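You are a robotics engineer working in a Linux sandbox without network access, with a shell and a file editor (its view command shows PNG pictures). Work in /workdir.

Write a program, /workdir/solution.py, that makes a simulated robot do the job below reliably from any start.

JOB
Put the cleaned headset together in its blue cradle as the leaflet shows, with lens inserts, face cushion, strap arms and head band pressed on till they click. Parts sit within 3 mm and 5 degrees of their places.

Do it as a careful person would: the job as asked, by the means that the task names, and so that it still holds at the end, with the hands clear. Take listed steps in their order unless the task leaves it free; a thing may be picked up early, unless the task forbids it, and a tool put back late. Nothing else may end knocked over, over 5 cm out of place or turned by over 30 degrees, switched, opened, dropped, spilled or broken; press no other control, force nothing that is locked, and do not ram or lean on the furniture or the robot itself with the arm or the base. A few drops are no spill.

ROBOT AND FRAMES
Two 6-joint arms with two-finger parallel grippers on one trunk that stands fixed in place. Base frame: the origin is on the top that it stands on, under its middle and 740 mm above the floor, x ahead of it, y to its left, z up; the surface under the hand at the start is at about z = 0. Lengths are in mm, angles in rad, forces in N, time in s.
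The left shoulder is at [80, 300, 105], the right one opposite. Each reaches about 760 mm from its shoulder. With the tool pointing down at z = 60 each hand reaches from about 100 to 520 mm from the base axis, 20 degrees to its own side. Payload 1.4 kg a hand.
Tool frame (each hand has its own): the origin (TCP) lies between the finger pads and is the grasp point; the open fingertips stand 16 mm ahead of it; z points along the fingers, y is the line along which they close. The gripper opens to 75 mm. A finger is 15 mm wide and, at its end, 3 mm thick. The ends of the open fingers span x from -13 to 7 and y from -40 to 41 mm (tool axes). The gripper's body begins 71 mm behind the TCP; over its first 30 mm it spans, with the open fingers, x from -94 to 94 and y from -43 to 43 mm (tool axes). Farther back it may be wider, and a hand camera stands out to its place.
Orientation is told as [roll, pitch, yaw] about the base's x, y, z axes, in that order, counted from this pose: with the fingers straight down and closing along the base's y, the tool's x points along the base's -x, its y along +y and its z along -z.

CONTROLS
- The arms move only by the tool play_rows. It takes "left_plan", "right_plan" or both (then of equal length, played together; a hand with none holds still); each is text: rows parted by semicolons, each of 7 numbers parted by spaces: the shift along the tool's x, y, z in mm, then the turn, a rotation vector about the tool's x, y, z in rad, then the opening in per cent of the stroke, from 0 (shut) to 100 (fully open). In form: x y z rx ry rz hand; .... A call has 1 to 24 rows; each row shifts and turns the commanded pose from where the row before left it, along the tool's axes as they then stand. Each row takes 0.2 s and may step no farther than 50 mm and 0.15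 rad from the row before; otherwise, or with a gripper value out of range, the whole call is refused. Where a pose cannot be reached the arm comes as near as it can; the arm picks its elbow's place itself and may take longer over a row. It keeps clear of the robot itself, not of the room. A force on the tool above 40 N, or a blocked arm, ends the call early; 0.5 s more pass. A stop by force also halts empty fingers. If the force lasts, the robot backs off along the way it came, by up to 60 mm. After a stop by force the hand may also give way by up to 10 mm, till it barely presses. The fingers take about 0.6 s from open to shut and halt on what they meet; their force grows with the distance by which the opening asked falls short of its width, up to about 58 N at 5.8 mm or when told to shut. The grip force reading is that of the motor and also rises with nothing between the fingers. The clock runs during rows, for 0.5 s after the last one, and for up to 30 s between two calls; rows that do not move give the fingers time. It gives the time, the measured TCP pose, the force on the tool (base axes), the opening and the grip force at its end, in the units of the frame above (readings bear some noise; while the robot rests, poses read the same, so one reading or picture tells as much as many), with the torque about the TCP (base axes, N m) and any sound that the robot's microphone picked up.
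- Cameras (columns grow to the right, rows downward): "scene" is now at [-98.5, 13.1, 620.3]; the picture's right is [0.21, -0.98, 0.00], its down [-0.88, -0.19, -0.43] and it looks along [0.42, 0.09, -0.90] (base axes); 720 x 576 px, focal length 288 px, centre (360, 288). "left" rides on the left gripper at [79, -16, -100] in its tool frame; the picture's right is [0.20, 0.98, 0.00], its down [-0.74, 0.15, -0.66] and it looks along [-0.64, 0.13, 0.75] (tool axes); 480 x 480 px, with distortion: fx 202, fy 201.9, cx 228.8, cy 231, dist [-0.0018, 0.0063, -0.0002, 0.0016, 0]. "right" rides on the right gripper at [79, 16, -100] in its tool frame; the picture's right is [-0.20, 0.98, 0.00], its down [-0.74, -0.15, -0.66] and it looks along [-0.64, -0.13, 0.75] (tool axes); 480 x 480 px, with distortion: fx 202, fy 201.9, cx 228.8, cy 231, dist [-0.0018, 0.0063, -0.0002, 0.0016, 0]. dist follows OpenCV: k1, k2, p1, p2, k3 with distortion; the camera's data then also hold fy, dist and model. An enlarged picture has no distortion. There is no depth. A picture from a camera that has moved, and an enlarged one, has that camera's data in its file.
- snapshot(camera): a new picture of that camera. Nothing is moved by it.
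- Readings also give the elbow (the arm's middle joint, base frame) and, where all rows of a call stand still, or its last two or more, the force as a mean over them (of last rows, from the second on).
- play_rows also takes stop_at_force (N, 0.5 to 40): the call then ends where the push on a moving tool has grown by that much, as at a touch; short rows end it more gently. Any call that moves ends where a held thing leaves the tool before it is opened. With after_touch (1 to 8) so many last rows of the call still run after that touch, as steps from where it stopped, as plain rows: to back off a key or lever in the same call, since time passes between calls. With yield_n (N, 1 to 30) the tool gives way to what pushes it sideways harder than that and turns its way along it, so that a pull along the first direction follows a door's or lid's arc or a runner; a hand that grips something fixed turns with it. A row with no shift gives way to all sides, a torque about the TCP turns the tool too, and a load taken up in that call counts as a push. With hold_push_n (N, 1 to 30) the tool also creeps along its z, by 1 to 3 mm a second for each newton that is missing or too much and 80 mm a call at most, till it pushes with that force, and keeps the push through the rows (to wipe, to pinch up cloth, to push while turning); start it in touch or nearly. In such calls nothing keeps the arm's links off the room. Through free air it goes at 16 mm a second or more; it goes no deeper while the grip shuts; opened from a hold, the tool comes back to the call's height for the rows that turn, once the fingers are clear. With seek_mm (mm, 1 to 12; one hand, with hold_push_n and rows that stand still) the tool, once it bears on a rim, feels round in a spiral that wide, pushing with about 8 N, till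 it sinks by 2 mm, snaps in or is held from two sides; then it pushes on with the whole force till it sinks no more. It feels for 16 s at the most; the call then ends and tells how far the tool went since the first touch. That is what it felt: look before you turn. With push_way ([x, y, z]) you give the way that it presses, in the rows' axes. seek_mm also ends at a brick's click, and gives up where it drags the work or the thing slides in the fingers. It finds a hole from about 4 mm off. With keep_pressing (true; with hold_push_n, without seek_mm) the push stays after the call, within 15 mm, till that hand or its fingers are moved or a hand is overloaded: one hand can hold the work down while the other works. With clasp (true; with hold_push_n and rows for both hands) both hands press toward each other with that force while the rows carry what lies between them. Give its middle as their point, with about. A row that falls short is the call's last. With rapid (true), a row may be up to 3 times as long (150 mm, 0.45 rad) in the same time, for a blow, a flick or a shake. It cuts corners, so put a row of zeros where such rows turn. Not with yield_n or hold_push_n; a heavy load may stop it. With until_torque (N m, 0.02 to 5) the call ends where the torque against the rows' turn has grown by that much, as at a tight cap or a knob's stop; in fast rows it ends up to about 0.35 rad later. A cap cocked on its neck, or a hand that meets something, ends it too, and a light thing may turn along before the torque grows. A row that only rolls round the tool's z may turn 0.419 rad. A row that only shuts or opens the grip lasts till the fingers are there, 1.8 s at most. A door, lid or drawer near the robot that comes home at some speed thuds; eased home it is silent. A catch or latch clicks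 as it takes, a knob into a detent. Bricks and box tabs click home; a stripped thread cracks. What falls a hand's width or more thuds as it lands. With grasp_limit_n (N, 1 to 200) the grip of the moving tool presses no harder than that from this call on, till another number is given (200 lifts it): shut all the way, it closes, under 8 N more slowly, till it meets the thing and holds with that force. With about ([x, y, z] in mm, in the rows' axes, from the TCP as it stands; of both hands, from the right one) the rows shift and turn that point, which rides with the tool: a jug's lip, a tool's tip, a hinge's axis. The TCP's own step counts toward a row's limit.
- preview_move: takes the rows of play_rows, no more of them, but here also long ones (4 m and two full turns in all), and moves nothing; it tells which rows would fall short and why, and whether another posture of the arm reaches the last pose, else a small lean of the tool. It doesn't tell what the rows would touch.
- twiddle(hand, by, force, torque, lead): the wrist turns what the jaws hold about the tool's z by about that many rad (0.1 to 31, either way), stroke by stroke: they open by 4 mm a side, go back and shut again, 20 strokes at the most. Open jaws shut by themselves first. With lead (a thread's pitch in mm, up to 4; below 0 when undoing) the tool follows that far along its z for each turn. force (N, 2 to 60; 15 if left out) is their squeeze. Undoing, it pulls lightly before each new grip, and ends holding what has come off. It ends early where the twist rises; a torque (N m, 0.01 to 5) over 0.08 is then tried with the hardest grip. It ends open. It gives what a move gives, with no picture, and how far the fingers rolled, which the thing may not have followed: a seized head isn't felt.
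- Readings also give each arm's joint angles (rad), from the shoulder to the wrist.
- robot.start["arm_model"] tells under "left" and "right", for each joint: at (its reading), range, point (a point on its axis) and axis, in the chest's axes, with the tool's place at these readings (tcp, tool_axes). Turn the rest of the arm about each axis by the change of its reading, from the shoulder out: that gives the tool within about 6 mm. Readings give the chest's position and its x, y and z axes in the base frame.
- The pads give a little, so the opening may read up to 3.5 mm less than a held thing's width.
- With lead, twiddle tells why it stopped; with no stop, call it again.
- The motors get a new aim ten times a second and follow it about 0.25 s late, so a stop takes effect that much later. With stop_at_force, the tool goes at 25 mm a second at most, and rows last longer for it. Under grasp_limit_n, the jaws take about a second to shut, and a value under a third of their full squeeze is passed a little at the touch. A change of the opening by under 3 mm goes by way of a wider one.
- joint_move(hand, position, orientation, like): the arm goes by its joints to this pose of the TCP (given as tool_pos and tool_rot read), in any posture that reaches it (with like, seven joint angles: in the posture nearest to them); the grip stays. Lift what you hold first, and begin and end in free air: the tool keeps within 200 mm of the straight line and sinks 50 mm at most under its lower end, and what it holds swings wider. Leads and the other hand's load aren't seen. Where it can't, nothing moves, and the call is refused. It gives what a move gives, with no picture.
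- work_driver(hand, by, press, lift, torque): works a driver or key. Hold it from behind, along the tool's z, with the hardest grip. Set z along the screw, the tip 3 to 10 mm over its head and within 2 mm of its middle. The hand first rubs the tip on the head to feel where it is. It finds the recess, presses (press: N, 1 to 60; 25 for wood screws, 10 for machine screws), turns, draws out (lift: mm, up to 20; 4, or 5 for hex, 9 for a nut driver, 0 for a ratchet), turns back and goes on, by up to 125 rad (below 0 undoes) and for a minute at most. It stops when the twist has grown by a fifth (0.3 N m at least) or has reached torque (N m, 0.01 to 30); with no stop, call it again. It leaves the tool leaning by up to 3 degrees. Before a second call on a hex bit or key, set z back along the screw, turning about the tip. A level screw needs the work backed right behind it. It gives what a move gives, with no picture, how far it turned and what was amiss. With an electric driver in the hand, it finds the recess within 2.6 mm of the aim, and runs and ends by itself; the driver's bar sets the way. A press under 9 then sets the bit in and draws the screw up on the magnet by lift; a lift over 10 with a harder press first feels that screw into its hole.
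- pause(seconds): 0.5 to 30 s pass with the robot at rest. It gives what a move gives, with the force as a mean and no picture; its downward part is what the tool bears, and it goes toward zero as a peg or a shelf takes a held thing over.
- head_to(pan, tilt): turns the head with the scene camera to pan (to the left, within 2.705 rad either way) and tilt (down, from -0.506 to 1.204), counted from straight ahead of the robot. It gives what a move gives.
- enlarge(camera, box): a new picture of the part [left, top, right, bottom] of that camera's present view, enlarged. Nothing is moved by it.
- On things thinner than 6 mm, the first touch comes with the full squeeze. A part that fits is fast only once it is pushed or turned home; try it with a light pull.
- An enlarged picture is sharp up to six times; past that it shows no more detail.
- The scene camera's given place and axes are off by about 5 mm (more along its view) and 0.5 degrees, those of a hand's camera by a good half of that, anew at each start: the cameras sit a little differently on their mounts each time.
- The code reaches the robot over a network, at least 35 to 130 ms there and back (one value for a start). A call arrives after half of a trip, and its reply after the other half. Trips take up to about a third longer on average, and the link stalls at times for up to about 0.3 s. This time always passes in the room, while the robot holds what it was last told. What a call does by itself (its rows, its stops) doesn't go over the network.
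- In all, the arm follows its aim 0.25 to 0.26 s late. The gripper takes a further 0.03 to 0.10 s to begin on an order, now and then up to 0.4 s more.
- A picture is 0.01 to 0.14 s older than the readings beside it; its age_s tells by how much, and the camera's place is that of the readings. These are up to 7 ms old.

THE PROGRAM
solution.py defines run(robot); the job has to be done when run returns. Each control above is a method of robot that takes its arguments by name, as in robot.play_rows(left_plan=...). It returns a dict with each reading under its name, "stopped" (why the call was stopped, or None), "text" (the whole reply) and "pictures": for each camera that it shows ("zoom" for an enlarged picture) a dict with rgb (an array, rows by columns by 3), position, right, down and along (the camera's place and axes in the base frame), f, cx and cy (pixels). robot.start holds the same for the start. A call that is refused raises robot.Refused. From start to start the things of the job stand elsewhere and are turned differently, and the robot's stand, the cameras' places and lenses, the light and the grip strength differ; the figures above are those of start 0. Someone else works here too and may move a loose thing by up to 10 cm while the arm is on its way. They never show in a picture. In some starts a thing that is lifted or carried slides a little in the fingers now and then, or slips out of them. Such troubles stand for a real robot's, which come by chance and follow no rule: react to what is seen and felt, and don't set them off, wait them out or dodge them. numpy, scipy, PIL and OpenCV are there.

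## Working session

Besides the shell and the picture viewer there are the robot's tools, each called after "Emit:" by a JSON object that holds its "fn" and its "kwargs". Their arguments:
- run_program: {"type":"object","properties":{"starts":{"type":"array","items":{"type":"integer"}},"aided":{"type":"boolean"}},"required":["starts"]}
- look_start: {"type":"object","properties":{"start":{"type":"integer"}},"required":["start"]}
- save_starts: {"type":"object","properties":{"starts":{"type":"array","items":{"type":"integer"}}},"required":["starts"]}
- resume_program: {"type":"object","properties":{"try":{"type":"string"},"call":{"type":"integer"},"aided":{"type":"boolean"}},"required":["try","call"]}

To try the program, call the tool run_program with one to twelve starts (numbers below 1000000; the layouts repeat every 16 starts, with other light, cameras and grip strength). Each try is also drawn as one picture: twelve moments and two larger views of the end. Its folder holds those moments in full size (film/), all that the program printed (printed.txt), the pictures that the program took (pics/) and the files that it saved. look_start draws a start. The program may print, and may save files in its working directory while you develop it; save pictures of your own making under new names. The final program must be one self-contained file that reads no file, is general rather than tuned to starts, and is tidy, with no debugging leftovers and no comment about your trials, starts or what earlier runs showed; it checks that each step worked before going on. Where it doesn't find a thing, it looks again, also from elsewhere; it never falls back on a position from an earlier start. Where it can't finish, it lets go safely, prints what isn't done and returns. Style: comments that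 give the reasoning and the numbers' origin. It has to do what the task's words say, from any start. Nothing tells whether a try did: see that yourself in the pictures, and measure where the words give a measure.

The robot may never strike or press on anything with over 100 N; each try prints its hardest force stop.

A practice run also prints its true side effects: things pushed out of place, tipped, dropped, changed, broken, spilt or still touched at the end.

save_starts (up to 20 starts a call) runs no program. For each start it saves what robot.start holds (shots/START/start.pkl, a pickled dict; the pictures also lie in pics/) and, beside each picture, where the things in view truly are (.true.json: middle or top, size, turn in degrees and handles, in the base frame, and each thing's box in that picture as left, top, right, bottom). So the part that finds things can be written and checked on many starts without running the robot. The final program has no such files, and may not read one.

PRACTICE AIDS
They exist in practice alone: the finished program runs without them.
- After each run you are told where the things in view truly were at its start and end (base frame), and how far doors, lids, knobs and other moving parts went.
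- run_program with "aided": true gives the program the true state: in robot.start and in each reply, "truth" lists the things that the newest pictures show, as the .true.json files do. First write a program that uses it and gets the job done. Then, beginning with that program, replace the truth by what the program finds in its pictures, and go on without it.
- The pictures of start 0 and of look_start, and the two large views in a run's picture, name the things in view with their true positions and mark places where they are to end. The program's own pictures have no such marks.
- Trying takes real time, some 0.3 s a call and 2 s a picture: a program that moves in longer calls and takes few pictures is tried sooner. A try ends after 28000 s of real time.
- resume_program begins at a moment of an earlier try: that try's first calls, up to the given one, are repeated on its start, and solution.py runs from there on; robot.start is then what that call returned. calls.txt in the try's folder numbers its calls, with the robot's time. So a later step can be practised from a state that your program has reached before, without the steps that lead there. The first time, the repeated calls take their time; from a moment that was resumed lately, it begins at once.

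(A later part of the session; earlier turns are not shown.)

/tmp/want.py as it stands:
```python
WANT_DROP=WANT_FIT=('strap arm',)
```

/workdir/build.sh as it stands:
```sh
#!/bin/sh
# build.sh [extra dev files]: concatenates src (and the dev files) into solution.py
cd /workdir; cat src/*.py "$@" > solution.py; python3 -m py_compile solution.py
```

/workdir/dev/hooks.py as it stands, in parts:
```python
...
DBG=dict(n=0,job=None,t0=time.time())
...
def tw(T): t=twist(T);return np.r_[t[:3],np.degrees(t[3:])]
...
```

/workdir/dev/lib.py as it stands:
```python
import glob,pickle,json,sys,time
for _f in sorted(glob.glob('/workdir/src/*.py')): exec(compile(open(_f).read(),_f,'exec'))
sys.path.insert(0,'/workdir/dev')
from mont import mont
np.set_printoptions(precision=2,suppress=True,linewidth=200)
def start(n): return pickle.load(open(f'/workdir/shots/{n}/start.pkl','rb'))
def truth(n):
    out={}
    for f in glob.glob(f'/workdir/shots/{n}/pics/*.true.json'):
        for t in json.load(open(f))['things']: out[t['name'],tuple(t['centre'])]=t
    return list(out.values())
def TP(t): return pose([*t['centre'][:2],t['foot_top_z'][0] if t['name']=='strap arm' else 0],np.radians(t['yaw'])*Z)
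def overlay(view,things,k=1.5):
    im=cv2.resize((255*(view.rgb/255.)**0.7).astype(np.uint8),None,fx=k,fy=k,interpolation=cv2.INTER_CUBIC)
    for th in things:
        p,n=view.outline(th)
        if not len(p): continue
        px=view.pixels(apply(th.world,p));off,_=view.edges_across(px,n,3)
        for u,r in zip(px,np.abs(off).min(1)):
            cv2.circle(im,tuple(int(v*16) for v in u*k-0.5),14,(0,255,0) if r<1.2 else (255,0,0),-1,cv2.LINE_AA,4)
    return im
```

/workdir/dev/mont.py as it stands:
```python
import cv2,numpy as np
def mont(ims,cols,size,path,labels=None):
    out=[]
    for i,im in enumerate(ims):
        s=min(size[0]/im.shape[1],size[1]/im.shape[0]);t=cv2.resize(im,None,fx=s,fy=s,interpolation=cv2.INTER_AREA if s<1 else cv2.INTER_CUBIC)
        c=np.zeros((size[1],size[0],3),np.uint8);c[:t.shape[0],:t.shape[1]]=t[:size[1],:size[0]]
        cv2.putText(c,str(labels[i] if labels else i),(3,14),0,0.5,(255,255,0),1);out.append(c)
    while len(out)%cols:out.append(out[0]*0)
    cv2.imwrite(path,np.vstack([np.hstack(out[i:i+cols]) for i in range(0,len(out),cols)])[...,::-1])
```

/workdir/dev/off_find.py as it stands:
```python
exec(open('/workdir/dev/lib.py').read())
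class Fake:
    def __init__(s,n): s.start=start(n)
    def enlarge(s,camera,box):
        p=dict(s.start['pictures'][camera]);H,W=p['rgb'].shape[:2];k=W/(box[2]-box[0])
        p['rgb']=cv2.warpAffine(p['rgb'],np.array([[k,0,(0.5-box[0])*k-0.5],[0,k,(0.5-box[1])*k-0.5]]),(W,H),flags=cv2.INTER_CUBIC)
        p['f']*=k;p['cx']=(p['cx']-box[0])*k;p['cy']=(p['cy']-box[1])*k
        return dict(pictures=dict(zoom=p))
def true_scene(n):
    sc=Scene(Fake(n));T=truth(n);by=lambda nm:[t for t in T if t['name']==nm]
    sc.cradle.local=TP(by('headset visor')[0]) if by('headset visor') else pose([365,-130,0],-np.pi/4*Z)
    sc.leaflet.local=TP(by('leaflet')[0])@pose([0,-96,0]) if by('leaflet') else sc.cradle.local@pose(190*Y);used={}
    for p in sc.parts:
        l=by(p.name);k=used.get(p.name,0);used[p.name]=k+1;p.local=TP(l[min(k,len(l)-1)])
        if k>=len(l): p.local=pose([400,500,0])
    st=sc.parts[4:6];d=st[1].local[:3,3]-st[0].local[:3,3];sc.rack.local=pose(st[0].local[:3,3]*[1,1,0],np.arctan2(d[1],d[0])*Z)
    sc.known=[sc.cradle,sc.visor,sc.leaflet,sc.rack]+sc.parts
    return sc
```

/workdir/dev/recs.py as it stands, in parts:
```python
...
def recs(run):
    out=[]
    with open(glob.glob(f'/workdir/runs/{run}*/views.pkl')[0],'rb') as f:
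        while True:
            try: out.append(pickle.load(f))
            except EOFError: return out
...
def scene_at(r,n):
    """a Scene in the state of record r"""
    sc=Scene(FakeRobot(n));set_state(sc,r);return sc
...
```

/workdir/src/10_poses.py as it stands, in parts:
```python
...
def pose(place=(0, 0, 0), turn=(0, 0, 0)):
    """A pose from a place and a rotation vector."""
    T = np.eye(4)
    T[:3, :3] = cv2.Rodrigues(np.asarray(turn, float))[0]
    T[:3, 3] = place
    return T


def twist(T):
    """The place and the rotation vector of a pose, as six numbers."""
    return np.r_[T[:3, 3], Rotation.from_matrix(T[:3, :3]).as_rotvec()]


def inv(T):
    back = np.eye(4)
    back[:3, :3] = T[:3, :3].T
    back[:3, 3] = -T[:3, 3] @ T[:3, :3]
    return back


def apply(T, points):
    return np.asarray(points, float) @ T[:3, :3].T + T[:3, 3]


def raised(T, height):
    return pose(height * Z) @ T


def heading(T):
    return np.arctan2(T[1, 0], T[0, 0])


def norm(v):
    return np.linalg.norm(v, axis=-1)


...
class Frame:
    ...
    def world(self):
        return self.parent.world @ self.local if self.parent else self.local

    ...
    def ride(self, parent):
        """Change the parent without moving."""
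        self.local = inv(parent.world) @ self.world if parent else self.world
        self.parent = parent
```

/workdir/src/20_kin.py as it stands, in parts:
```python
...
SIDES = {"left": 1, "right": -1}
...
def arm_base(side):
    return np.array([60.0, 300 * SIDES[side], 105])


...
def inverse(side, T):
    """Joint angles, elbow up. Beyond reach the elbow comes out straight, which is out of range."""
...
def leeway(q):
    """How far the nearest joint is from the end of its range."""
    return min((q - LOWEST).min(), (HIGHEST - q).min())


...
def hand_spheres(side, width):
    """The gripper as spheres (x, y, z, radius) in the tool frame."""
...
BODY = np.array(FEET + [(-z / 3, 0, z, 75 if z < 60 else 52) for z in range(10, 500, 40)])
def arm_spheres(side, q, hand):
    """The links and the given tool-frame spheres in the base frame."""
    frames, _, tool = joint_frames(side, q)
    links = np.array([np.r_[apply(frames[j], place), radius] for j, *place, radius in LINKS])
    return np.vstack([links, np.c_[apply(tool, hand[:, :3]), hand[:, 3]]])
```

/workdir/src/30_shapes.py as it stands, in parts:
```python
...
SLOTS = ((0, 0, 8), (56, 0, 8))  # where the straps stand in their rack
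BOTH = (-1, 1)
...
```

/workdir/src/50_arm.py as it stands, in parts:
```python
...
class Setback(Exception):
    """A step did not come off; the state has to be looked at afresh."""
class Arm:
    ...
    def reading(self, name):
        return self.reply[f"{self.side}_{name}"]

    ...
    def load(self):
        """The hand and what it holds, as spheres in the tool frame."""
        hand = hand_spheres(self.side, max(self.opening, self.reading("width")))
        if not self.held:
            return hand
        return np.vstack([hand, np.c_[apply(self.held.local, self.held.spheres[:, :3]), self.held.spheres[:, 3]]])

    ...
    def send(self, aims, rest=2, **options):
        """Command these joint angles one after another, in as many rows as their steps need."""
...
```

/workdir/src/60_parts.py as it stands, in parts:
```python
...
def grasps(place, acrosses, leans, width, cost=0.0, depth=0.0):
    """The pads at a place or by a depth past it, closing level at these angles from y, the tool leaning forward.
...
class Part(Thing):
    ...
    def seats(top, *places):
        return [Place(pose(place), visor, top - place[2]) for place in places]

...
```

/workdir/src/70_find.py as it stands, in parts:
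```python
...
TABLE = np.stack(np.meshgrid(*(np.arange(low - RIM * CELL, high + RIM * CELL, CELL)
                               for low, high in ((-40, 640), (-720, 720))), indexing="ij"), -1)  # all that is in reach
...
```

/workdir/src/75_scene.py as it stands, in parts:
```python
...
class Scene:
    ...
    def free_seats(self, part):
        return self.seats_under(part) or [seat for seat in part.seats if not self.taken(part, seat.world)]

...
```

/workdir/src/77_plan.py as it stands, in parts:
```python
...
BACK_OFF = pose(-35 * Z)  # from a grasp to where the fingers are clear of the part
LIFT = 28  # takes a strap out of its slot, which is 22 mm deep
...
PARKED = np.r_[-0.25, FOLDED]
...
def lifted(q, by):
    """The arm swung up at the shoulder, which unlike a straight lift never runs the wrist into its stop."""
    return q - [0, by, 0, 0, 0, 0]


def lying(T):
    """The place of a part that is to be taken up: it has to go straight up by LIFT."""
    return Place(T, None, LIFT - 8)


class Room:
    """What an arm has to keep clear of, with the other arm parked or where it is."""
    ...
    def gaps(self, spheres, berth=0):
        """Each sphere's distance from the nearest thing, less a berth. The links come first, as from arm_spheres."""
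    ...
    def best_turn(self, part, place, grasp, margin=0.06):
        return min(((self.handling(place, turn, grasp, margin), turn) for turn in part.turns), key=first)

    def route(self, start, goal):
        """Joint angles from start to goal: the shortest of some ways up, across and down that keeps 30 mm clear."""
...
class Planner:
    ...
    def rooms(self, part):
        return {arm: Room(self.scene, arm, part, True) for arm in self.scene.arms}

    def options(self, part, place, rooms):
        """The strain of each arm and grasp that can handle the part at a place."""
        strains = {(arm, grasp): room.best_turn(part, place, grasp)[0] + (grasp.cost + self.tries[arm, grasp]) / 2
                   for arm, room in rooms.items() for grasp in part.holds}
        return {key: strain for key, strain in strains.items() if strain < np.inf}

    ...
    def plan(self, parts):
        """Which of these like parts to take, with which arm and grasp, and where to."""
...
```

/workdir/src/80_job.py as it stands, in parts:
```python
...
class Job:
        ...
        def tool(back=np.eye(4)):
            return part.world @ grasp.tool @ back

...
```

```bash
cd /workdir && grep -n "def true_scene" -A22 dev/off_find.py | cut -c1-200; cat > dev/plan4.py <<'EOF'
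# planner + routes on made-up layouts with the stand moved too: plan4.py first last
exec(open('/workdir/dev/off_find.py').read())
def made_up(seed):
    rng=np.random.default_rng(seed);n=int(rng.choice([5,9,0,2,13,3,12,4,8,1,10,6,14,11,15]));sc=true_scene(n)
    x=rng.choice([210,260,260,310,360,360,410]);y=rng.choice([-300,-250,-150,-50,0,100,200,250,300]);yaw=rng.choice([0,0,0,0,45,-45,25,-25])
    new=pose([x,y,0],np.radians(yaw-90)*Z);G=new@inv(sc.cradle.world)
    things=[sc.rack]+[p for p in sc.parts if p.name!='strap arm'];straps=sc.parts[4:6]
    for t in things+[sc.leaflet]: t.local=G@t.local
    sc.cradle.local=new
    def pts(t): return apply(t.world,t.cloud[::7])[:,:2]
    for t in things*2:
        before=t.local
        for k in range(400):
            a=rng.uniform(-.7,.7)+np.radians(yaw-90) if t is sc.rack else rng.uniform(0,6.3)
            t.local=pose([*(before[:2,3]+rng.uniform(-1,1,2)*(60+k)),0],a*Z)
            p=pts(t);m=p.mean(0)
            others=np.vstack([pts(o) for o in things+[sc.cradle] if o is not t]+[apply(sc.leaflet.world,[[x,0,0] for x in range(-210,211,10)])[:,:2]])
            reach=min(norm(m-arm_base(s)[:2]) for s in SIDES)
            if cKDTree(others).query(p)[0].min()>(40 if t is sc.rack else 28) and (norm(p[:,None]-BODY[:12+1,:2])-BODY[:12+1,3]).min()>0 and 160<reach<470 and m[0]>60 and apply(inv(new),np.c_[p,0*p[:,0]])[:,1].max()<190: break
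        else: t.local=before
    for s,slot in zip(straps,SLOTS): s.local=sc.rack.world@pose(slot)
    for a in sc.arms: a.bias=rng.normal(0,.02,6)
    loc=apply(inv(new),np.dstack([TABLE,0*TABLE[...,0]]))
    sc.bare=(loc[...,1]<250)&(loc[...,1]>-400)&(np.abs(loc[...,0])<500)
    return f'L{n} at {x},{y},{yaw}',sc
class Still(Arm):
    q=property(lambda self:self._q)
def routes(sc,part,arm,g,place):
    for a in sc.arms: a.__class__=Still;a._q=PARKED
    r=Room(sc,arm,part,True);turn=r.best_turn(part,lying(part.world),g)[1];part.local=part.local@turn
    def over(tool):
        room,q=Room(sc,arm,arm.held),inverse(arm.side,tool)
        lift=max(np.arange(0.06,0.45,0.03),key=lambda by:min(room.gaps(arm_spheres(arm.side,lifted(q,by),arm.load())).min(),30)-10*by)
        room.route(arm.q,lifted(q,lift))
    arm.opening=g.opening;stage='to'
    try:
        over(part.world@g.tool@BACK_OFF);stage='carry'
        arm._q=inverse(arm.side,raised(part.world@g.tool,LIFT));arm.held=part;part.local=inv(g.tool);arm.opening=g.width;arm.reply=dict(arm.reply,**{arm.side+'_width':g.width})
        turn=r.best_turn(part,place,g)[1];tool=place.world@turn@g.tool
        over(raised(tool,place.entry+7 if place.parent else 12));stage='park'
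        arm.held=None;part.local=place.world;arm._q=inverse(arm.side,tool@BACK_OFF);arm.opening=g.width+15
        Room(sc,arm).route(arm.q,PARKED);stage=''
    except Setback: pass
    arm.held=None;arm._q=PARKED
    return stage
def play(sc):
    pl=Planner(sc);out=[]
    for _ in range(16):
        todo=[p for p in sc.parts if p.seat is None]
        if not todo:break
        nm=todo[0].name.split()[-1]
        try: part,arm,g,place=pl.plan([p for p in todo if p.name==todo[0].name])
        except Setback as e: out.append('FAIL '+nm);todo[0].seat=sc.free_seats(todo[0])[0];todo[0].local=todo[0].seat.world;todo[0].ride(sc.visor);continue
        r=Room(sc,arm,part,True);c=r.best_turn(part,lying(part.world),g)[0];d=r.best_turn(part,place,g)[0]
        if c+d>5: out.append(f"{nm} l{np.degrees(np.arccos(-g.tool[2,2])):.0f} {c:.1f}+{d:.1f}")
        if place not in part.seats: out.append('s')
        bad=routes(sc,part,arm,g,place)
        if bad: out.append(f'NOWAY {nm} {bad}')
        part.local=place.world
        if place in part.seats: part.seat=place;part.ride(sc.visor)
    else: out.append('FAIL endless')
    return out
if __name__=='__main__':
  seeds=range(int(sys.argv[1]),int(sys.argv[2])) if ',' not in sys.argv[1] else map(int,sys.argv[1].strip(',').split(','))
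  for seed in seeds:
    n,sc=made_up(seed);t0=time.time()
    print(seed,n,':',' | '.join(play(sc)),f'{time.time()-t0:.0f}s',flush=True)
EOF
(OMP_NUM_THREADS=1 timeout 550 python dev/plan4.py 0 30 > /tmp/p4a.txt 2>&1 & OMP_NUM_THREADS=1 timeout 550 python dev/plan4.py 30 60 > /tmp/p4b.txt 2>&1; wait); cat /tmp/p4a.txt /tmp/p4b.txt | cut -c1-170
```

```text
9:def true_scene(n):
10-    sc=Scene(Fake(n));T=truth(n);by=lambda nm:[t for t in T if t['name']==nm]
11-    sc.cradle.local=TP(by('headset visor')[0]) if by('headset visor') else pose([365,-130,0],-np.pi/4*Z)
12-    sc.leaflet.local=TP(by('leaflet')[0])@pose([0,-96,0]) if by('leaflet') else sc.cradle.local@pose(190*Y);used={}
13-    for p in sc.parts:
14-        l=by(p.name);k=used.get(p.name,0);used[p.name]=k+1;p.local=TP(l[min(k,len(l)-1)])
15-        if k>=len(l): p.local=pose([400,500,0])
16-    st=sc.parts[4:6];d=st[1].local[:3,3]-st[0].local[:3,3];sc.rack.local=pose(st[0].local[:3,3]*[1,1,0],np.arctan2(d[1],d[0])*Z)
17-    sc.known=[sc.cradle,sc.visor,sc.leaflet,sc.rack]+sc.parts
18-    return sc
0 L14 at 360,0,0 : s | s 17s
1 L4 at 310,200,-25 : s 17s
2 L14 at 260,-300,0 :  34s
3 L14 at 210,-250,0 : s 27s
4 L10 at 410,250,45 : s | s 16s
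5 L10 at 360,-300,25 :  15s
6 L12 at 310,0,0 : s 21s
7 L15 at 360,200,-25 :  15s
8 L10 at 260,-150,-25 :  20s
9 L12 at 410,300,0 : s 17s
10 L6 at 410,-150,0 :  15s
11 L0 at 210,250,0 :  19s
12 L1 at 260,300,-25 :  22s
13 L11 at 410,250,25 : s | s 19s
14 L0 at 360,100,0 :  15s
15 L11 at 360,200,25 : s | s 18s
16 L8 at 310,250,0 :  15s
17 L6 at 360,-300,0 :  16s
18 L11 at 260,-250,-45 : s 19s
19 L8 at 260,-50,-25 :  22s
20 L11 at 260,-150,0 : s 18s
21 L13 at 360,-50,45 :  28s
22 L6 at 260,100,0 : s 21s
23 L5 at 360,-50,-45 :  19s
24 L3 at 260,200,0 :  17s
25 L4 at 260,250,0 :  20s
26 L14 at 310,0,0 : s 21s
27 L5 at 360,-250,0 :  14s
30 L9 at 260,200,0 : s 24s
31 L8 at 410,0,0 :  14s
32 L11 at 260,250,45 :  15s
33 L11 at 310,-50,45 :  17s
34 L5 at 210,-250,25 :  25s
35 L9 at 260,250,0 : s 23s
36 L3 at 260,-50,0 :  22s
37 L0 at 360,100,-45 : s 17s
38 L2 at 310,-150,0 :  21s
39 L15 at 310,-150,45 :  18s
40 L8 at 360,-300,-45 : insert l30 5.1+0.0 | s 16s
41 L1 at 410,250,25 : s 16s
42 L9 at 360,100,0 : s 20s
43 L4 at 360,-50,0 : s | s 22s
44 L10 at 210,250,0 :  18s
45 L11 at 360,200,45 : s | s 16s
46 L4 at 410,-250,0 : s 17s
47 L9 at 360,0,25 :  17s
48 L9 at 260,0,45 : FAIL frame 21s
49 L5 at 260,250,45 : s | s 17s
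50 L6 at 360,200,25 :  16s
51 L3 at 410,300,0 :  17s
52 L15 at 360,-150,45 :  15s
53 L6 at 210,200,-45 :  19s
54 L13 at 260,-150,45 : s 32s
55 L15 at 360,200,25 : s | s 18s
56 L3 at 360,-50,0 : s 19s
57 L5 at 360,250,0 : s 16s
```

```bash
cd /workdir && cat > /tmp/q.py <<'EOF'
__name__='x'
exec(open('/workdir/dev/plan4.py').read())
n,sc=made_up(48);pl=Planner(sc)
for t in [sc.cradle,sc.rack,sc.leaflet]+sc.parts: print(t.name,twist(t.world)[[0,1]],np.degrees(heading(t.world)).round())
p=sc.parts[2];rooms=pl.rooms(p)
print(len(pl.options(p,lying(p.world),rooms)),len(pl.options(p,p.seats[0],rooms)))
for arm,room in rooms.items():
  for g in p.holds[::2]:
    tool=p.world@g.tool;qs=[inverse(arm.side,T) for T in (tool,tool@BACK_OFF,raised(tool,28))]
    gaps=room.gaps(np.array([arm_spheres(arm.side,q,hand_spheres(arm.side,g.width+6)) for q in qs]))
    if leeway(qs[0])>-.1: print(arm.side,g.tool[:2,3].round(),'lee %.2f'%min(map(leeway,qs)),'gap %.0f'%gaps.min(),gaps.argmin()%gaps.shape[1])
EOF
python /tmp/q.py | head -30
```

```text
cradle [260.   0.] -45.0
slotted block [ 402.78 -144.18] -47.0
leaflet [394.35 134.35] -45.0
lens insert [174.3  -92.81] 68.0
lens insert [206.95 199.55] -43.0
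spacer frame [ 33.02 198.7 ] -90.0
face cushion [ 307.34 -247.57] -152.0
strap arm [ 402.78 -144.18] -47.0
strap arm [ 440.94 -185.16] -47.0
head band [ 438.34 -411.55] -88.0
0 31
left [ 0. 37.] lee 0.38 gap -57 81
left [-4. 37.] lee 0.23 gap -73 79
left [-38. -37.] lee 0.33 gap -8 76
left [-42. -37.] lee -0.51 gap -44 76
left [-38. -37.] lee 0.12 gap -48 71
left [ 38. -37.] lee 0.47 gap -1 63
left [ 34. -37.] lee 0.29 gap -9 81
right [ 4. 37.] lee 0.93 gap -39 35
right [-34. -37.] lee 0.62 gap -43 71
right [ 38. -37.] lee -0.26 gap -38 8
right [ 42. -37.] lee 0.99 gap -63 81
```

```bash
cd /workdir && cat > dev/drop1.py <<'EOF'


# ===== development: one forced drop of a wanted part, somewhere on its carry, in the whole job
_follow=Arm.follow
DROP=dict(rng=None,done=False)
def follow(self,path,free=True):
    if DROP['rng'] is None:
        st=self.robot.start;rng=DROP['rng']=np.random.default_rng(int(abs(st['left_tool_pos'][0]*10+st['right_tool_pos'][2]*10+st['pictures']['scene']['f']*100)))
        DROP['name']=WANT_DROP[rng.integers(len(WANT_DROP))];DROP['skip']=int(rng.integers(2)) if DROP['name'] in('strap arm','lens insert') else 0
    p=self.held
    if p and p.name==DROP['name'] and not DROP['done'] and len(path)>8 and sum(o.name==p.name and bool(o.seat) for o in DBG['job'].scene.parts)>=DROP['skip']:
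        DROP['done']=True;k=int(DROP['rng'].integers(1,len(path)-2))
        _follow(self,path[:k],free);print('DROP',p.name,k,len(path),tw(p.world)[:3].round())
        self.opening=min(self.reading('width')+6,75);self.send([path[k]],rest=3);self.opening=0;self.send([],rest=4)
        raise Setback('the held thing left the tool')
    _follow(self,path,free)
Arm.follow=follow
_run2=run
def run(robot):
    import io,sys
    out=sys.stdout;sys.stdout=buf=io.StringIO()
    try: _run2(robot)
    finally:
        sys.stdout=out;c=collections.Counter(l[:70] for l in buf.getvalue().split('\n') if l)
        print('; '.join(f'{n}x {l}' for l,n in c.items()))
EOF
echo "WANT_DROP=('strap arm',)" > /tmp/want.py; ./build.sh dev/hooks.py dev/drop1.py /tmp/want.py; for r in runs/0{15,16,18,19,20,21,22,23,27}_*; do grep -l "left the tool\|leaves the tool\|no longer" $r/log.txt 2>/dev/null; done | head
```

```text
runs/015_start16/log.txt
runs/016_start32/log.txt
runs/018_start18/log.txt
```

Emit:
{"fn": "run_program", "kwargs": {"starts": [0,1,2,3,4,5,6,7,8,10,12,13]}}

```text
start 0: the program ran to its end; ended at 745 s after 414 calls; force stops 0; side effects: none; picture: runs/032_start0/film.png
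truly, at the start (base frame, mm): spacer frame middle [132.0, 483.0, 5.0], turned -82.0 degrees; lens insert middle [431.0, 120.0, 7.0], turned 28.0 degrees; strap arm middle [171.0, 19.0, 68.0], turned -74.0 degrees; lens insert middle [443.0, 390.0, 7.0], turned -99.0 degrees; strap arm middle [186.0, -35.0, 68.0], turned -74.0 degrees; face cushion middle [417.0, -82.0, 16.0], turned -87.0 degrees; head band middle [452.0, -280.0, 46.0], turned 147.0 degrees; headset visor middle [310.0, 150.0, 39.0], turned -90.0 degrees; leaflet middle [596.0, 79.0, 133.0], turned -84.0 degrees; slotted block middle [179.0, -8.0, 15.0], turned -74.0 degrees
truly, at the end (base frame, mm): spacer frame middle [310.0, 150.0, 58.0], turned -90.0 degrees; lens insert middle [314.0, 182.0, 60.0], turned 93.0 degrees; strap arm middle [310.0, 242.0, 83.0], turned -90.0 degrees; lens insert middle [314.0, 118.0, 60.0], turned 130.0 degrees; strap arm middle [310.0, 59.0, 83.0], turned -90.0 degrees; face cushion middle [310.0, 150.0, 79.0], turned -90.0 degrees; head band middle [310.0, 150.0, 167.0], turned -90.0 degrees; headset visor middle [310.0, 150.0, 39.0], turned -90.0 degrees; slotted block middle [179.0, -10.0, 15.0], turned -74.0 degrees; leaflet middle [596.0, 79.0, 133.0], turned -84.0 degrees
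1x DROP strap arm 16 19 [296.  63. 129.]; 1x the held thing left the tool; 1x The headset is together. | t 744.7 real 996

start 1: the program ran to its end; ended at 654 s after 380 calls; force stops 0; side effects: none; picture: runs/032_start1/film.png
truly, at the start (base frame, mm): spacer frame middle [411.0, 316.0, 5.0], turned 29.0 degrees; lens insert middle [162.0, 84.0, 7.0], turned -31.0 degrees; strap arm middle [229.0, -105.0, 68.0], turned -96.0 degrees; lens insert middle [453.0, 78.0, 7.0], turned -104.0 degrees; strap arm middle [223.0, -161.0, 68.0], turned -96.0 degrees; face cushion middle [363.0, -153.0, 16.0], turned 176.0 degrees; head band middle [365.0, -351.0, 46.0], turned -16.0 degrees; slotted block middle [226.0, -133.0, 15.0], turned -96.0 degrees; headset visor middle [310.0, 50.0, 39.0], turned -90.0 degrees; leaflet middle [619.0, 50.0, 133.0], turned -90.0 degrees
truly, at the end (base frame, mm): spacer frame middle [310.0, 50.0, 58.0], turned -90.0 degrees; lens insert middle [314.0, 18.0, 60.0], turned 75.0 degrees; strap arm middle [310.0, 141.0, 83.0], turned -91.0 degrees; lens insert middle [314.0, 82.0, 60.0], turned -100.0 degrees; strap arm middle [310.0, -41.0, 83.0], turned -90.0 degrees; face cushion middle [310.0, 50.0, 79.0], turned -90.0 degrees; head band middle [310.0, 50.0, 167.0], turned 90.0 degrees; slotted block middle [226.0, -135.0, 15.0], turned -96.0 degrees; headset visor middle [310.0, 50.0, 39.0], turned -90.0 degrees
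1x DROP strap arm 19 31 [291.  18. 160.]; 1x the held thing left the tool; 1x the fingers do not get round the strap arm; 1x the strap arm did not slip on; 1x The headset is together. | t 654.0 real 984

start 2: the program ran to its end; ended at 490 s after 290 calls; force stops 0; side effects: none; picture: runs/032_start2/film.png
truly, at the start (base frame, mm): spacer frame middle [416.0, 542.0, 5.0], turned 115.0 degrees; lens insert middle [227.0, 297.0, 7.0], turned 149.0 degrees; strap arm middle [288.0, -64.0, 68.0], turned -93.0 degrees; lens insert middle [386.0, 397.0, 7.0], turned 97.0 degrees; strap arm middle [285.0, -120.0, 68.0], turned -93.0 degrees; face cushion middle [392.0, -130.0, 16.0], turned -90.0 degrees; head band middle [93.0, 147.0, 46.0], turned 34.0 degrees; headset visor middle [310.0, 150.0, 39.0], turned -90.0 degrees; leaflet middle [566.0, 171.0, 133.0], turned -91.0 degrees; slotted block middle [287.0, -92.0, 15.0], turned -93.0 degrees
truly, at the end (base frame, mm): spacer frame middle [310.0, 150.0, 58.0], turned -91.0 degrees; lens insert middle [314.0, 182.0, 60.0], turned 48.0 degrees; strap arm middle [311.0, 242.0, 83.0], turned -90.0 degrees; lens insert middle [314.0, 118.0, 60.0], turned 149.0 degrees; strap arm middle [226.0, 65.0, 9.0], turned -180.0 degrees; face cushion middle [310.0, 150.0, 79.0], turned -90.0 degrees; head band middle [93.0, 147.0, 46.0], turned 34.0 degrees; headset visor middle [310.0, 150.0, 39.0], turned -90.0 degrees; slotted block middle [287.0, -94.0, 15.0], turned -93.0 degrees; leaflet middle [566.0, 171.0, 133.0], turned -91.0 degrees
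1x DROP strap arm 16 29 [259. -40. 177.]; 1x the held thing left the tool; 8x the strap arm cannot be brought to its place; 1x the strap arm will not go on, and the later parts must wait for it; 1x Not fitted: strap arm, head band | t 476.1 real 810

start 3: the program ran to its end; ended at 449 s after 254 calls; force stops 0; side effects: none; picture: runs/032_start3/film.png
truly, at the start (base frame, mm): spacer frame middle [401.0, 264.0, 5.0], turned -5.0 degrees; lens insert middle [138.0, 7.0, 7.0], turned -5.0 degrees; strap arm middle [184.0, -175.0, 68.0], turned -76.0 degrees; lens insert middle [241.0, 143.0, 7.0], turned -136.0 degrees; strap arm middle [198.0, -229.0, 68.0], turned -76.0 degrees; face cushion middle [453.0, -195.0, 16.0], turned -81.0 degrees; head band middle [262.0, -351.0, 46.0], turned -162.0 degrees; slotted block middle [191.0, -202.0, 15.0], turned -76.0 degrees; headset visor middle [310.0, -50.0, 39.0], turned -90.0 degrees; leaflet middle [619.0, -50.0, 133.0], turned -90.0 degrees
truly, at the end (base frame, mm): spacer frame middle [310.0, -51.0, 58.0], turned -90.0 degrees; lens insert middle [314.0, -82.0, 60.0], turned 160.0 degrees; strap arm middle [150.0, 245.0, 5.0], turned -140.0 degrees; lens insert middle [314.0, -18.0, 60.0], turned -90.0 degrees; strap arm middle [310.0, -142.0, 83.0], turned -90.0 degrees; face cushion middle [310.0, -50.0, 79.0], turned -90.0 degrees; head band middle [262.0, -351.0, 46.0], turned -162.0 degrees; slotted block middle [192.0, -201.0, 15.0], turned -75.0 degrees; headset visor middle [310.0, -50.0, 39.0], turned -90.0 degrees
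1x DROP strap arm 24 28 [317.  35. 186.]; 1x the held thing left the tool; 8x the strap arm cannot be brought to its place; 1x the strap arm will not go on, and the later parts must wait for it; 1x Not fitted: strap arm, head band | t 432.9 real 731

start 4: the program ran to its end; ended at 559 s after 327 calls; force stops 0; side effects: none; picture: runs/032_start4/film.png
truly, at the start (base frame, mm): spacer frame middle [418.0, 375.0, 5.0], turned -84.0 degrees; lens insert middle [438.0, 115.0, 7.0], turned 38.0 degrees; strap arm middle [243.0, -67.0, 68.0], turned -116.0 degrees; lens insert middle [242.0, 304.0, 7.0], turned -98.0 degrees; strap arm middle [218.0, -117.0, 68.0], turned -116.0 degrees; face cushion middle [405.0, -128.0, 16.0], turned -75.0 degrees; head band middle [396.0, -264.0, 46.0], turned -6.0 degrees; headset visor middle [310.0, 100.0, 39.0], turned -90.0 degrees; leaflet middle [607.0, 111.0, 133.0], turned -89.0 degrees; slotted block middle [231.0, -92.0, 15.0], turned -116.0 degrees
truly, at the end (base frame, mm): spacer frame middle [310.0, 100.0, 58.0], turned -90.0 degrees; lens insert middle [314.0, 68.0, 60.0], turned -130.0 degrees; strap arm middle [310.0, 191.0, 83.0], turned -89.0 degrees; lens insert middle [314.0, 132.0, 60.0], turned -120.0 degrees; strap arm middle [310.0, 9.0, 83.0], turned -90.0 degrees; face cushion middle [310.0, 100.0, 79.0], turned -90.0 degrees; head band middle [310.0, 100.0, 167.0], turned 90.0 degrees; headset visor middle [310.0, 100.0, 39.0], turned -90.0 degrees; slotted block middle [231.0, -96.0, 15.0], turned -115.0 degrees; leaflet middle [607.0, 111.0, 133.0], turned -89.0 degrees
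1x the spacer frame is not seen where it should be; 1x DROP strap arm 1 20 [ 223. -120.   55.]; 1x the held thing left the tool; 1x The headset is together. | t 558.6 real 802

start 5: the program ran to its end; ended at 955 s after 524 calls; force stops 0; side effects: none; picture: runs/032_start5/film.png
truly, at the start (base frame, mm): spacer frame middle [180.0, 483.0, 5.0], turned 4.0 degrees; lens insert middle [321.0, 507.0, 7.0], turned 125.0 degrees; strap arm middle [225.0, 42.0, 68.0], turned -54.0 degrees; lens insert middle [400.0, 566.0, 7.0], turned 72.0 degrees; strap arm middle [258.0, -3.0, 68.0], turned -54.0 degrees; face cushion middle [253.0, -205.0, 16.0], turned 30.0 degrees; head band middle [427.0, 8.0, 46.0], turned 73.0 degrees; slotted block middle [242.0, 20.0, 15.0], turned -54.0 degrees; headset visor middle [310.0, 250.0, 39.0], turned -90.0 degrees
truly, at the end (base frame, mm): spacer frame middle [310.0, 250.0, 58.0], turned -90.0 degrees; lens insert middle [314.0, 218.0, 60.0], turned 120.0 degrees; strap arm middle [243.0, 210.0, 19.0], turned 180.0 degrees; lens insert middle [314.0, 282.0, 60.0], turned -150.0 degrees; strap arm middle [259.0, -4.0, 68.0], turned -55.0 degrees; face cushion middle [310.0, 250.0, 79.0], turned -90.0 degrees; head band middle [427.0, 8.0, 46.0], turned 73.0 degrees; headset visor middle [310.0, 250.0, 39.0], turned -90.0 degrees; slotted block middle [243.0, 19.0, 15.0], turned -55.0 degrees; leaflet middle [612.0, 320.0, 133.0], turned -90.0 degrees
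1x DROP strap arm 32 38 [313. 326. 161.]; 1x the held thing left the tool; 1x not found: strap arm; 1x Not fitted: strap arm, strap arm, head band | t 955.2 real 1487

start 6: the program ran to its end; ended at 891 s after 497 calls; force stops 0; side effects: none; picture: runs/032_start6/film.png
truly, at the start (base frame, mm): spacer frame middle [353.0, 350.0, 5.0], turned -121.0 degrees; lens insert middle [167.0, 162.0, 7.0], turned 108.0 degrees; strap arm middle [204.0, -42.0, 68.0], turned -103.0 degrees; lens insert middle [185.0, 249.0, 7.0], turned 33.0 degrees; strap arm middle [191.0, -97.0, 68.0], turned -103.0 degrees; face cushion middle [442.0, -71.0, 16.0], turned -75.0 degrees; head band middle [366.0, -213.0, 46.0], turned -8.0 degrees; headset visor middle [310.0, 100.0, 39.0], turned -90.0 degrees; leaflet middle [619.0, 100.0, 133.0], turned -90.0 degrees; slotted block middle [198.0, -69.0, 15.0], turned -103.0 degrees
truly, at the end (base frame, mm): spacer frame middle [310.0, 100.0, 58.0], turned -90.0 degrees; lens insert middle [313.0, 68.0, 60.0], turned 141.0 degrees; strap arm middle [310.0, 191.0, 83.0], turned -90.0 degrees; lens insert middle [314.0, 132.0, 60.0], turned -3.0 degrees; strap arm middle [309.0, 9.0, 83.0], turned -90.0 degrees; face cushion middle [310.0, 100.0, 79.0], turned -90.0 degrees; head band middle [310.0, 100.0, 167.0], turned 90.0 degrees; headset visor middle [310.0, 100.0, 39.0], turned -90.0 degrees; slotted block middle [205.0, -57.0, 15.0], turned -103.0 degrees
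1x DROP strap arm 10 30 [215. -41. 200.]; 1x the held thing left the tool; 5x the slotted block is not seen where it should be; 1x the strap arm did not slip on; 1x the fingers do not get round the strap arm; 1x The headset is together. | t 891.0 real 1188

start 7: the program ran to its end; ended at 814 s after 462 calls; force stops 0; side effects: none; picture: runs/032_start7/film.png
truly, at the start (base frame, mm): spacer frame middle [225.0, 148.0, 5.0], turned 32.0 degrees; lens insert middle [514.0, -219.0, 7.0], turned -65.0 degrees; strap arm middle [489.0, -299.0, 68.0], turned -42.0 degrees; lens insert middle [222.0, -292.0, 7.0], turned 136.0 degrees; strap arm middle [531.0, -336.0, 68.0], turned -42.0 degrees; face cushion middle [486.0, -528.0, 16.0], turned 145.0 degrees; head band middle [328.0, -382.0, 46.0], turned 3.0 degrees; leaflet middle [543.0, 49.0, 133.0], turned -45.0 degrees
truly, at the end (base frame, mm): spacer frame middle [326.0, -170.0, 58.0], turned -45.0 degrees; lens insert middle [306.0, -144.0, 60.0], turned -85.0 degrees; strap arm middle [390.0, -234.0, 83.0], turned -45.0 degrees; lens insert middle [351.0, -189.0, 60.0], turned 168.0 degrees; strap arm middle [261.0, -105.0, 83.0], turned -45.0 degrees; face cushion middle [325.0, -170.0, 79.0], turned -45.0 degrees; head band middle [325.0, -170.0, 167.0], turned 135.0 degrees; headset visor middle [325.0, -170.0, 39.0], turned -45.0 degrees; slotted block middle [512.0, -318.0, 15.0], turned -42.0 degrees; leaflet middle [543.0, 49.0, 133.0], turned -45.0 degrees
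1x DROP strap arm 24 41 [ 391. -184.  170.]; 1x the held thing left the tool; 1x The headset is together. | t 813.5 real 1121

start 8: the program ran to its end; ended at 735 s after 416 calls; force stops 0; side effects: none; picture: runs/032_start8/film.png
truly, at the start (base frame, mm): spacer frame middle [306.0, 321.0, 5.0], turned 156.0 degrees; lens insert middle [403.0, 473.0, 7.0], turned -132.0 degrees; strap arm middle [187.0, 43.0, 68.0], turned -96.0 degrees; lens insert middle [200.0, 163.0, 7.0], turned -116.0 degrees; strap arm middle [181.0, -13.0, 68.0], turned -96.0 degrees; face cushion middle [406.0, -221.0, 16.0], turned 137.0 degrees; head band middle [241.0, -363.0, 46.0], turned 169.0 degrees; headset visor middle [310.0, 100.0, 39.0], turned -90.0 degrees; leaflet middle [602.0, 98.0, 133.0], turned -91.0 degrees; slotted block middle [184.0, 15.0, 15.0], turned -96.0 degrees
truly, at the end (base frame, mm): spacer frame middle [310.0, 100.0, 58.0], turned -90.0 degrees; lens insert middle [313.0, 132.0, 60.0], turned 17.0 degrees; strap arm middle [309.0, 191.0, 83.0], turned -90.0 degrees; lens insert middle [314.0, 68.0, 60.0], turned 90.0 degrees; strap arm middle [310.0, 9.0, 83.0], turned -90.0 degrees; face cushion middle [310.0, 100.0, 79.0], turned -90.0 degrees; head band middle [310.0, 100.0, 167.0], turned -90.0 degrees; headset visor middle [310.0, 100.0, 39.0], turned -90.0 degrees; slotted block middle [184.0, 15.0, 15.0], turned -96.0 degrees; leaflet middle [602.0, 98.0, 133.0], turned -91.0 degrees
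1x the lens insert did not go home; 1x DROP strap arm 26 43 [381. 163. 145.]; 1x the held thing left the tool; 1x The headset is together. | t 735.4 real 996

start 10: the program ran to its end; ended at 529 s after 327 calls; force stops 0; side effects: none; picture: runs/032_start10/film.png
truly, at the start (base frame, mm): spacer frame middle [410.0, 300.0, 5.0], turned -101.0 degrees; lens insert middle [460.0, 118.0, 7.0], turned -82.0 degrees; strap arm middle [316.0, -162.0, 68.0], turned -64.0 degrees; lens insert middle [191.0, 185.0, 7.0], turned 174.0 degrees; strap arm middle [341.0, -213.0, 68.0], turned -64.0 degrees; face cushion middle [435.0, -170.0, 16.0], turned -88.0 degrees; head band middle [369.0, -350.0, 46.0], turned 153.0 degrees; slotted block middle [328.0, -188.0, 15.0], turned -64.0 degrees; headset visor middle [310.0, 50.0, 39.0], turned -90.0 degrees; leaflet middle [619.0, 50.0, 133.0], turned -90.0 degrees
truly, at the end (base frame, mm): spacer frame middle [310.0, 50.0, 58.0], turned -90.0 degrees; lens insert middle [314.0, 82.0, 60.0], turned 72.0 degrees; strap arm middle [310.0, -41.0, 83.0], turned -90.0 degrees; lens insert middle [314.0, 18.0, 60.0], turned -160.0 degrees; strap arm middle [186.0, -241.0, 5.0], turned -165.0 degrees; face cushion middle [310.0, 50.0, 79.0], turned -90.0 degrees; head band middle [369.0, -350.0, 46.0], turned 153.0 degrees; slotted block middle [330.0, -187.0, 15.0], turned -64.0 degrees; headset visor middle [310.0, 50.0, 39.0], turned -90.0 degrees
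1x DROP strap arm 12 62 [ 347. -206.  171.]; 1x the held thing left the tool; 2x the strap arm did not slip on; 8x the strap arm cannot be brought to its place; 1x the strap arm will not go on, and the later parts must wait for it; 1x Not fitted: strap arm, head band | t 515.0 real 878

start 12: the program ran to its end; ended at 628 s after 367 calls; force stops 0; side effects: none; picture: runs/032_start12/film.png
truly, at the start (base frame, mm): spacer frame middle [387.0, 264.0, 5.0], turned -134.0 degrees; lens insert middle [240.0, 331.0, 7.0], turned 105.0 degrees; strap arm middle [393.0, -229.0, 68.0], turned -88.0 degrees; lens insert middle [132.0, 31.0, 7.0], turned 114.0 degrees; strap arm middle [394.0, -289.0, 68.0], turned -89.0 degrees; face cushion middle [427.0, -444.0, 16.0], turned 38.0 degrees; head band middle [150.0, -178.0, 46.0], turned -99.0 degrees; slotted block middle [394.0, -257.0, 15.0], turned -88.0 degrees; headset visor middle [310.0, -50.0, 39.0], turned -90.0 degrees; leaflet middle [617.0, -31.0, 133.0], turned -90.0 degrees
truly, at the end (base frame, mm): spacer frame middle [310.0, -50.0, 58.0], turned -90.0 degrees; lens insert middle [314.0, -18.0, 60.0], turned 90.0 degrees; strap arm middle [310.0, 42.0, 83.0], turned -90.0 degrees; lens insert middle [314.0, -82.0, 60.0], turned 82.0 degrees; strap arm middle [309.0, -141.0, 83.0], turned -90.0 degrees; face cushion middle [310.0, -50.0, 79.0], turned -91.0 degrees; head band middle [310.0, -50.0, 167.0], turned -91.0 degrees; slotted block middle [397.0, -257.0, 15.0], turned -90.0 degrees; headset visor middle [310.0, -50.0, 39.0], turned -90.0 degrees
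1x DROP strap arm 10 16 [ 351. -179.   97.]; 1x the held thing left the tool; 1x The headset is together. | t 628.0 real 922

start 13: the program ran to its end; ended at 569 s after 323 calls; force stops 0; side effects: none; picture: runs/032_start13/film.png
truly, at the start (base frame, mm): spacer frame middle [234.0, 500.0, 5.0], turned 104.0 degrees; lens insert middle [361.0, 98.0, 7.0], turned 171.0 degrees; strap arm middle [256.0, -50.0, 68.0], turned -101.0 degrees; lens insert middle [62.0, 114.0, 7.0], turned -69.0 degrees; strap arm middle [246.0, -105.0, 68.0], turned -101.0 degrees; face cushion middle [368.0, -222.0, 16.0], turned 20.0 degrees; head band middle [409.0, -74.0, 46.0], turned -3.0 degrees; leaflet middle [512.0, 229.0, 133.0], turned -89.0 degrees; headset visor middle [260.0, 150.0, 39.0], turned -90.0 degrees; slotted block middle [251.0, -77.0, 15.0], turned -101.0 degrees
truly, at the end (base frame, mm): spacer frame middle [260.0, 151.0, 58.0], turned -90.0 degrees; lens insert middle [264.0, 182.0, 60.0], turned 130.0 degrees; strap arm middle [301.0, -12.0, 5.0], turned 140.0 degrees; lens insert middle [264.0, 118.0, 60.0], turned 170.0 degrees; strap arm middle [260.0, 242.0, 83.0], turned -90.0 degrees; face cushion middle [260.0, 150.0, 79.0], turned -90.0 degrees; head band middle [412.0, -77.0, 46.0], turned -3.0 degrees; headset visor middle [260.0, 150.0, 39.0], turned -90.0 degrees; leaflet middle [512.0, 229.0, 133.0], turned -89.0 degrees; slotted block middle [251.0, -80.0, 15.0], turned -100.0 degrees
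1x the face cushion is not seen where it should be; 1x DROP strap arm 9 14 [254.  15. 108.]; 1x the held thing left the tool; 1x the fingers do not get round the strap arm; 7x the strap arm cannot be brought to its place; 1x the strap arm will not go on, and the later parts must wait for it; 1x Not fitted: strap arm, head band | t 555.7 real 902
```

```bash
cd /workdir; cat dev/recs.py | cut -c1-220; python - <<'EOF'
import sys,glob,cv2
sys.path.insert(0,'/workdir/dev')
from mont import mont
ims=[]
for n in (2,3,10,13,5):
    f=sorted(glob.glob(f'/workdir/runs/032_start{n}/film/*'));print(len(f),f[-3:]) if n==2 else 0
    ims.append(cv2.imread([x for x in f if 'scene' in x][-1] if any('scene' in x for x in f) else f[-1])[...,::-1])
mont(ims,3,(520,416),'/workdir/pics/v.png',[2,3,10,13,5])
EOF
```

```text
exec(open('/workdir/dev/lib.py').read())
def recs(run):
    out=[]
    with open(glob.glob(f'/workdir/runs/{run}*/views.pkl')[0],'rb') as f:
        while True:
            try: out.append(pickle.load(f))
            except EOFError: return out
def rebuild(r):
    """frames, things and views of a record"""
    F=dict(head=Frame(np.eye(4),Frame(r['headgiven'])),cradle=Thing('cradle',cradle_shape()),visor=Thing('visor',visor_shape()),leaflet=Thing('leaflet',leaflet_shape(12)),rack=Thing('rack',rack_shape()))
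    for i,p in enumerate(make_parts(F["visor"])):F[f'p{i}']=p
    for s in SIDES: F[s]=Frame(np.eye(4));F[s+'cam']=Frame(np.eye(4));F[s+'grip']=Thing('gripper',gripper_shape(r['arms'][s]['width']))
    for k,f in F.items():
        f.local=r['local'][k]
        if k!='head': f.parent=F.get(r['parent'][k])
    V=[]
    for v in r['views']:
        w=View(dict(rgb=cv2.imdecode(v['png'],1),f=v['f'],cx=v['cx'],cy=v['cy']),F[v['cam']],[F[t] for t in v['things']],v['spheres']);w.fitted=[F[t] for t in v['fitted']];V.append(w)
    return F,V

class FakeRobot:
    def __init__(s,n): s.start=start(n)
def scene_at(r,n):
    """a Scene in the state of record r"""
    sc=Scene(FakeRobot(n));set_state(sc,r);return sc
def names(sc):
    d=dict(head=sc.head,cradle=sc.cradle,visor=sc.visor,leaflet=sc.leaflet,rack=sc.rack)
    for i,p in enumerate(sc.parts): d[f'p{i}']=p
    for a in sc.arms: d[a.side]=a.tool;d[a.side+'cam']=a.camera;d[a.side+'grip']=a.gripper
    return d
def set_state(sc,r):
    F=names(sc);sc.head.parent.local=r['headgiven']
    for k,f in F.items():
        f.local=r['local'][k]
        if k!='head': f.parent=F.get(r['parent'][k])
    sc.known=[F[k] for k in r['known']]
    for a in sc.arms:
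        a.held=next((p for p in sc.parts if p.parent is a.tool),None);a.bias=r['arms'][a.side]['bias']
def feed(sc,r):
    """next calls of sc.view give the record's pictures; the arms take the record's readings"""
    F=names(sc);vs=list(r['views'])
    for a in sc.arms:
        d=r['arms'][a.side];T=forward(a.side,d['motors']);rep=dict(a.reply)
        rep[a.side+'_tool_pos']=T[:3,3];rep[a.side+'_tool_rot']=Rotation.from_matrix((T@inv(DOWN))[:3,:3]).as_euler('xyz');rep[a.side+'_width']=d['width'];a.take_in(rep)
    def view(eye,things=(),margin=0):
        v=vs.pop(0);w=View(dict(rgb=cv2.imdecode(v['png'],1),f=v['f'],cx=v['cx'],cy=v['cy']),F[v['cam']],sc.known+([eye.gripper] if eye else []),v['spheres']);sc.last.append(w);return w
    sc.view=view;sc.last=[]
def tw(T): t=twist(T);return np.r_[t[:3],np.degrees(t[3:])]
def sh(sc,things):
    out=[]
    for v in sc.last:
        f=Fit({Frame(np.eye(4)):spread(1,1)}).fine([(v,t) for t in things]);out.append(' '.join('%s%d'%(t.name.split()[-1][:3],100*f.share([(v,t)])) for t in things))
    return ' / '.join(out)
12 ['/workdir/runs/032_start2/film/09_337s.png', '/workdir/runs/032_start2/film/10_400s.png', '/workdir/runs/032_start2/film/11_490s.png']
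```

View /workdir/pics/v.png

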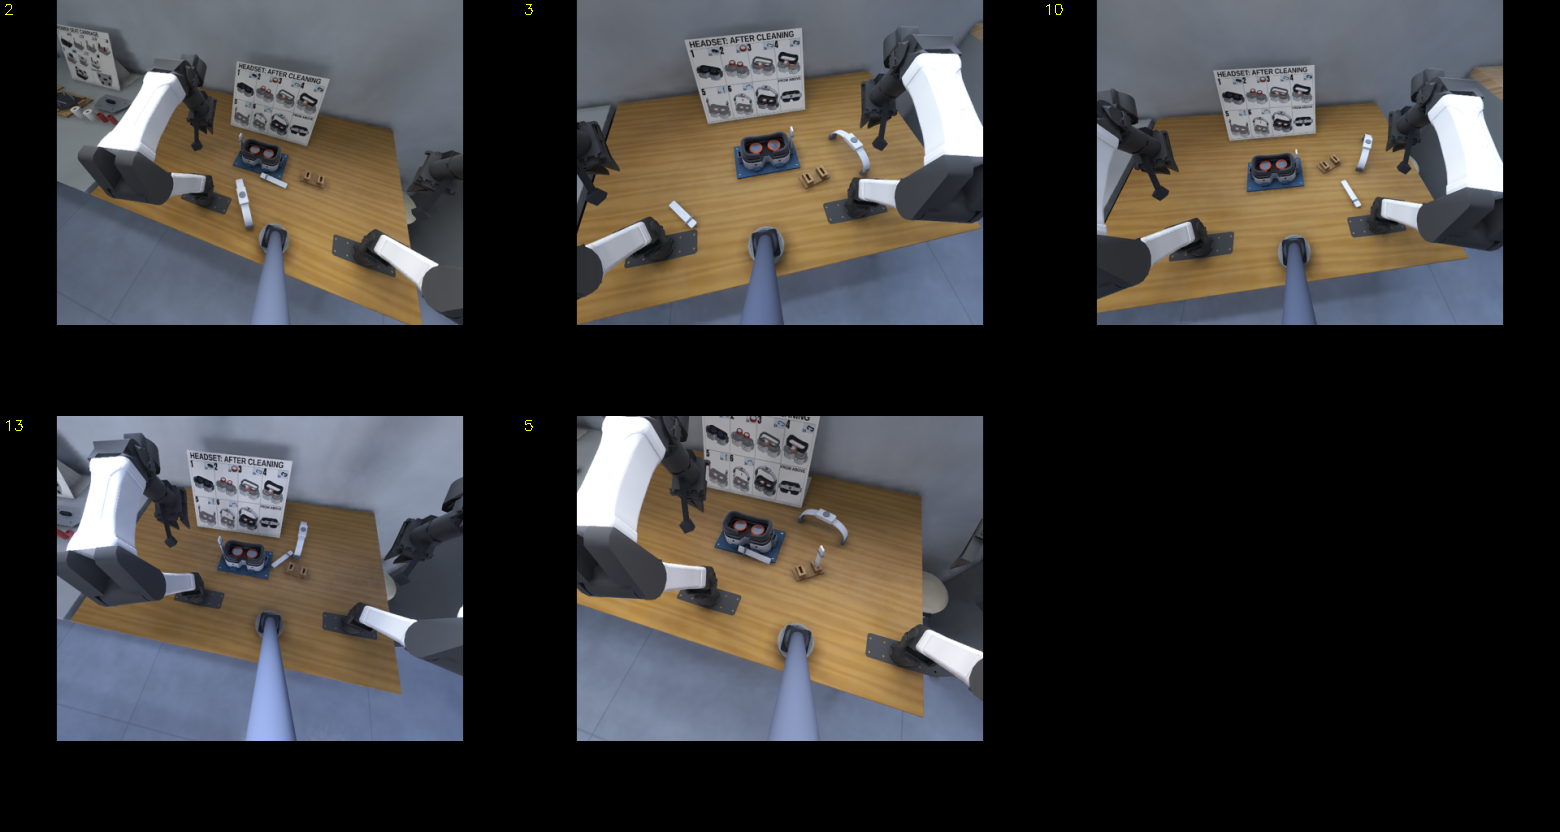

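```bash
cd /workdir && cat > /tmp/d.py <<'EOF'
exec(open('/workdir/dev/recs.py').read())
def load(n,run='032'):
    R=recs(f'{run}_start{n}/');sc=scene_at(R[-1],n%16)
    for p in sc.parts:
        if p.parent is sc.visor: p.seat=True
    loc=apply(inv(sc.cradle.world),np.dstack([TABLE,0*TABLE[...,0]]));sc.bare=(loc[...,1]<250)&(loc[...,1]>-400)&(np.abs(loc[...,0])<480)
    return sc,next(p for p in sc.parts if p.name=='strap arm' and not p.seat)
if __name__=='__main__':
  for n in (2,3,10,13):
    sc,p=load(n);pl=Planner(sc);rooms=pl.rooms(p)
    print(n,tw(p.world).round(),'takes',len(pl.options(p,lying(p.world),rooms)),'puts',len(pl.options(p,sc.free_seats(p)[0],rooms)))
    found=[]
    for along in (110.5,70,45,18):
        for s in BOTH:
            for lean in (45,60,75,90,105,120,135):
                g=grasps((-3.5*s,0,along),[0],[s*lean],22)[0]
                for arm,room in rooms.items():
                    c=room.best_turn(p,lying(p.world),g)[0]
                    if c<np.inf: found.append((round(c,1),arm.side[0],along,s*lean))
    print('   ',[f'{a}{b:.0f}/{l}:{c}' for c,a,b,l in sorted(found)[:14]])
EOF
python /tmp/d.py
```

```text
Traceback (most recent call last):
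  File "/tmp/d.py", line 10, in <module>
    sc,p=load(n);pl=Planner(sc);rooms=pl.rooms(p)
         ~~~~^^^
  File "/tmp/d.py", line 3, in load
    R=recs(f'{run}_start{n}/');sc=scene_at(R[-1],n%16)
  File "<string>", line 4, in recs
IndexError: list index out of range
```

```bash
cd /workdir && sed -i "s#runs/{run}\*/views.pkl')\[0\]#runs/{run}/views.pkl')[0] if glob.glob(f'/workdir/runs/{run}/views.pkl') else glob.glob(f'/workdir/runs/{run}*/views.pkl')[0]#" dev/recs.py && python /tmp/d.py
```

```text
2 [226.  12.   3. -63.  71.  65.] takes 0 puts 40
    []
3 [ 207.  285.    2.  102.   37. -106.] takes 0 puts 35
    ['l70/-120:1.4', 'l70/-105:1.9']
10 [ 245. -229.    3.  117.   15. -121.] takes 0 puts 37
    ['r70/-120:3.3', 'r110/-120:4.6', 'r70/-105:4.8']
13 [254.  21. -10.  21.  87. -44.] takes 0 puts 41
    []
```

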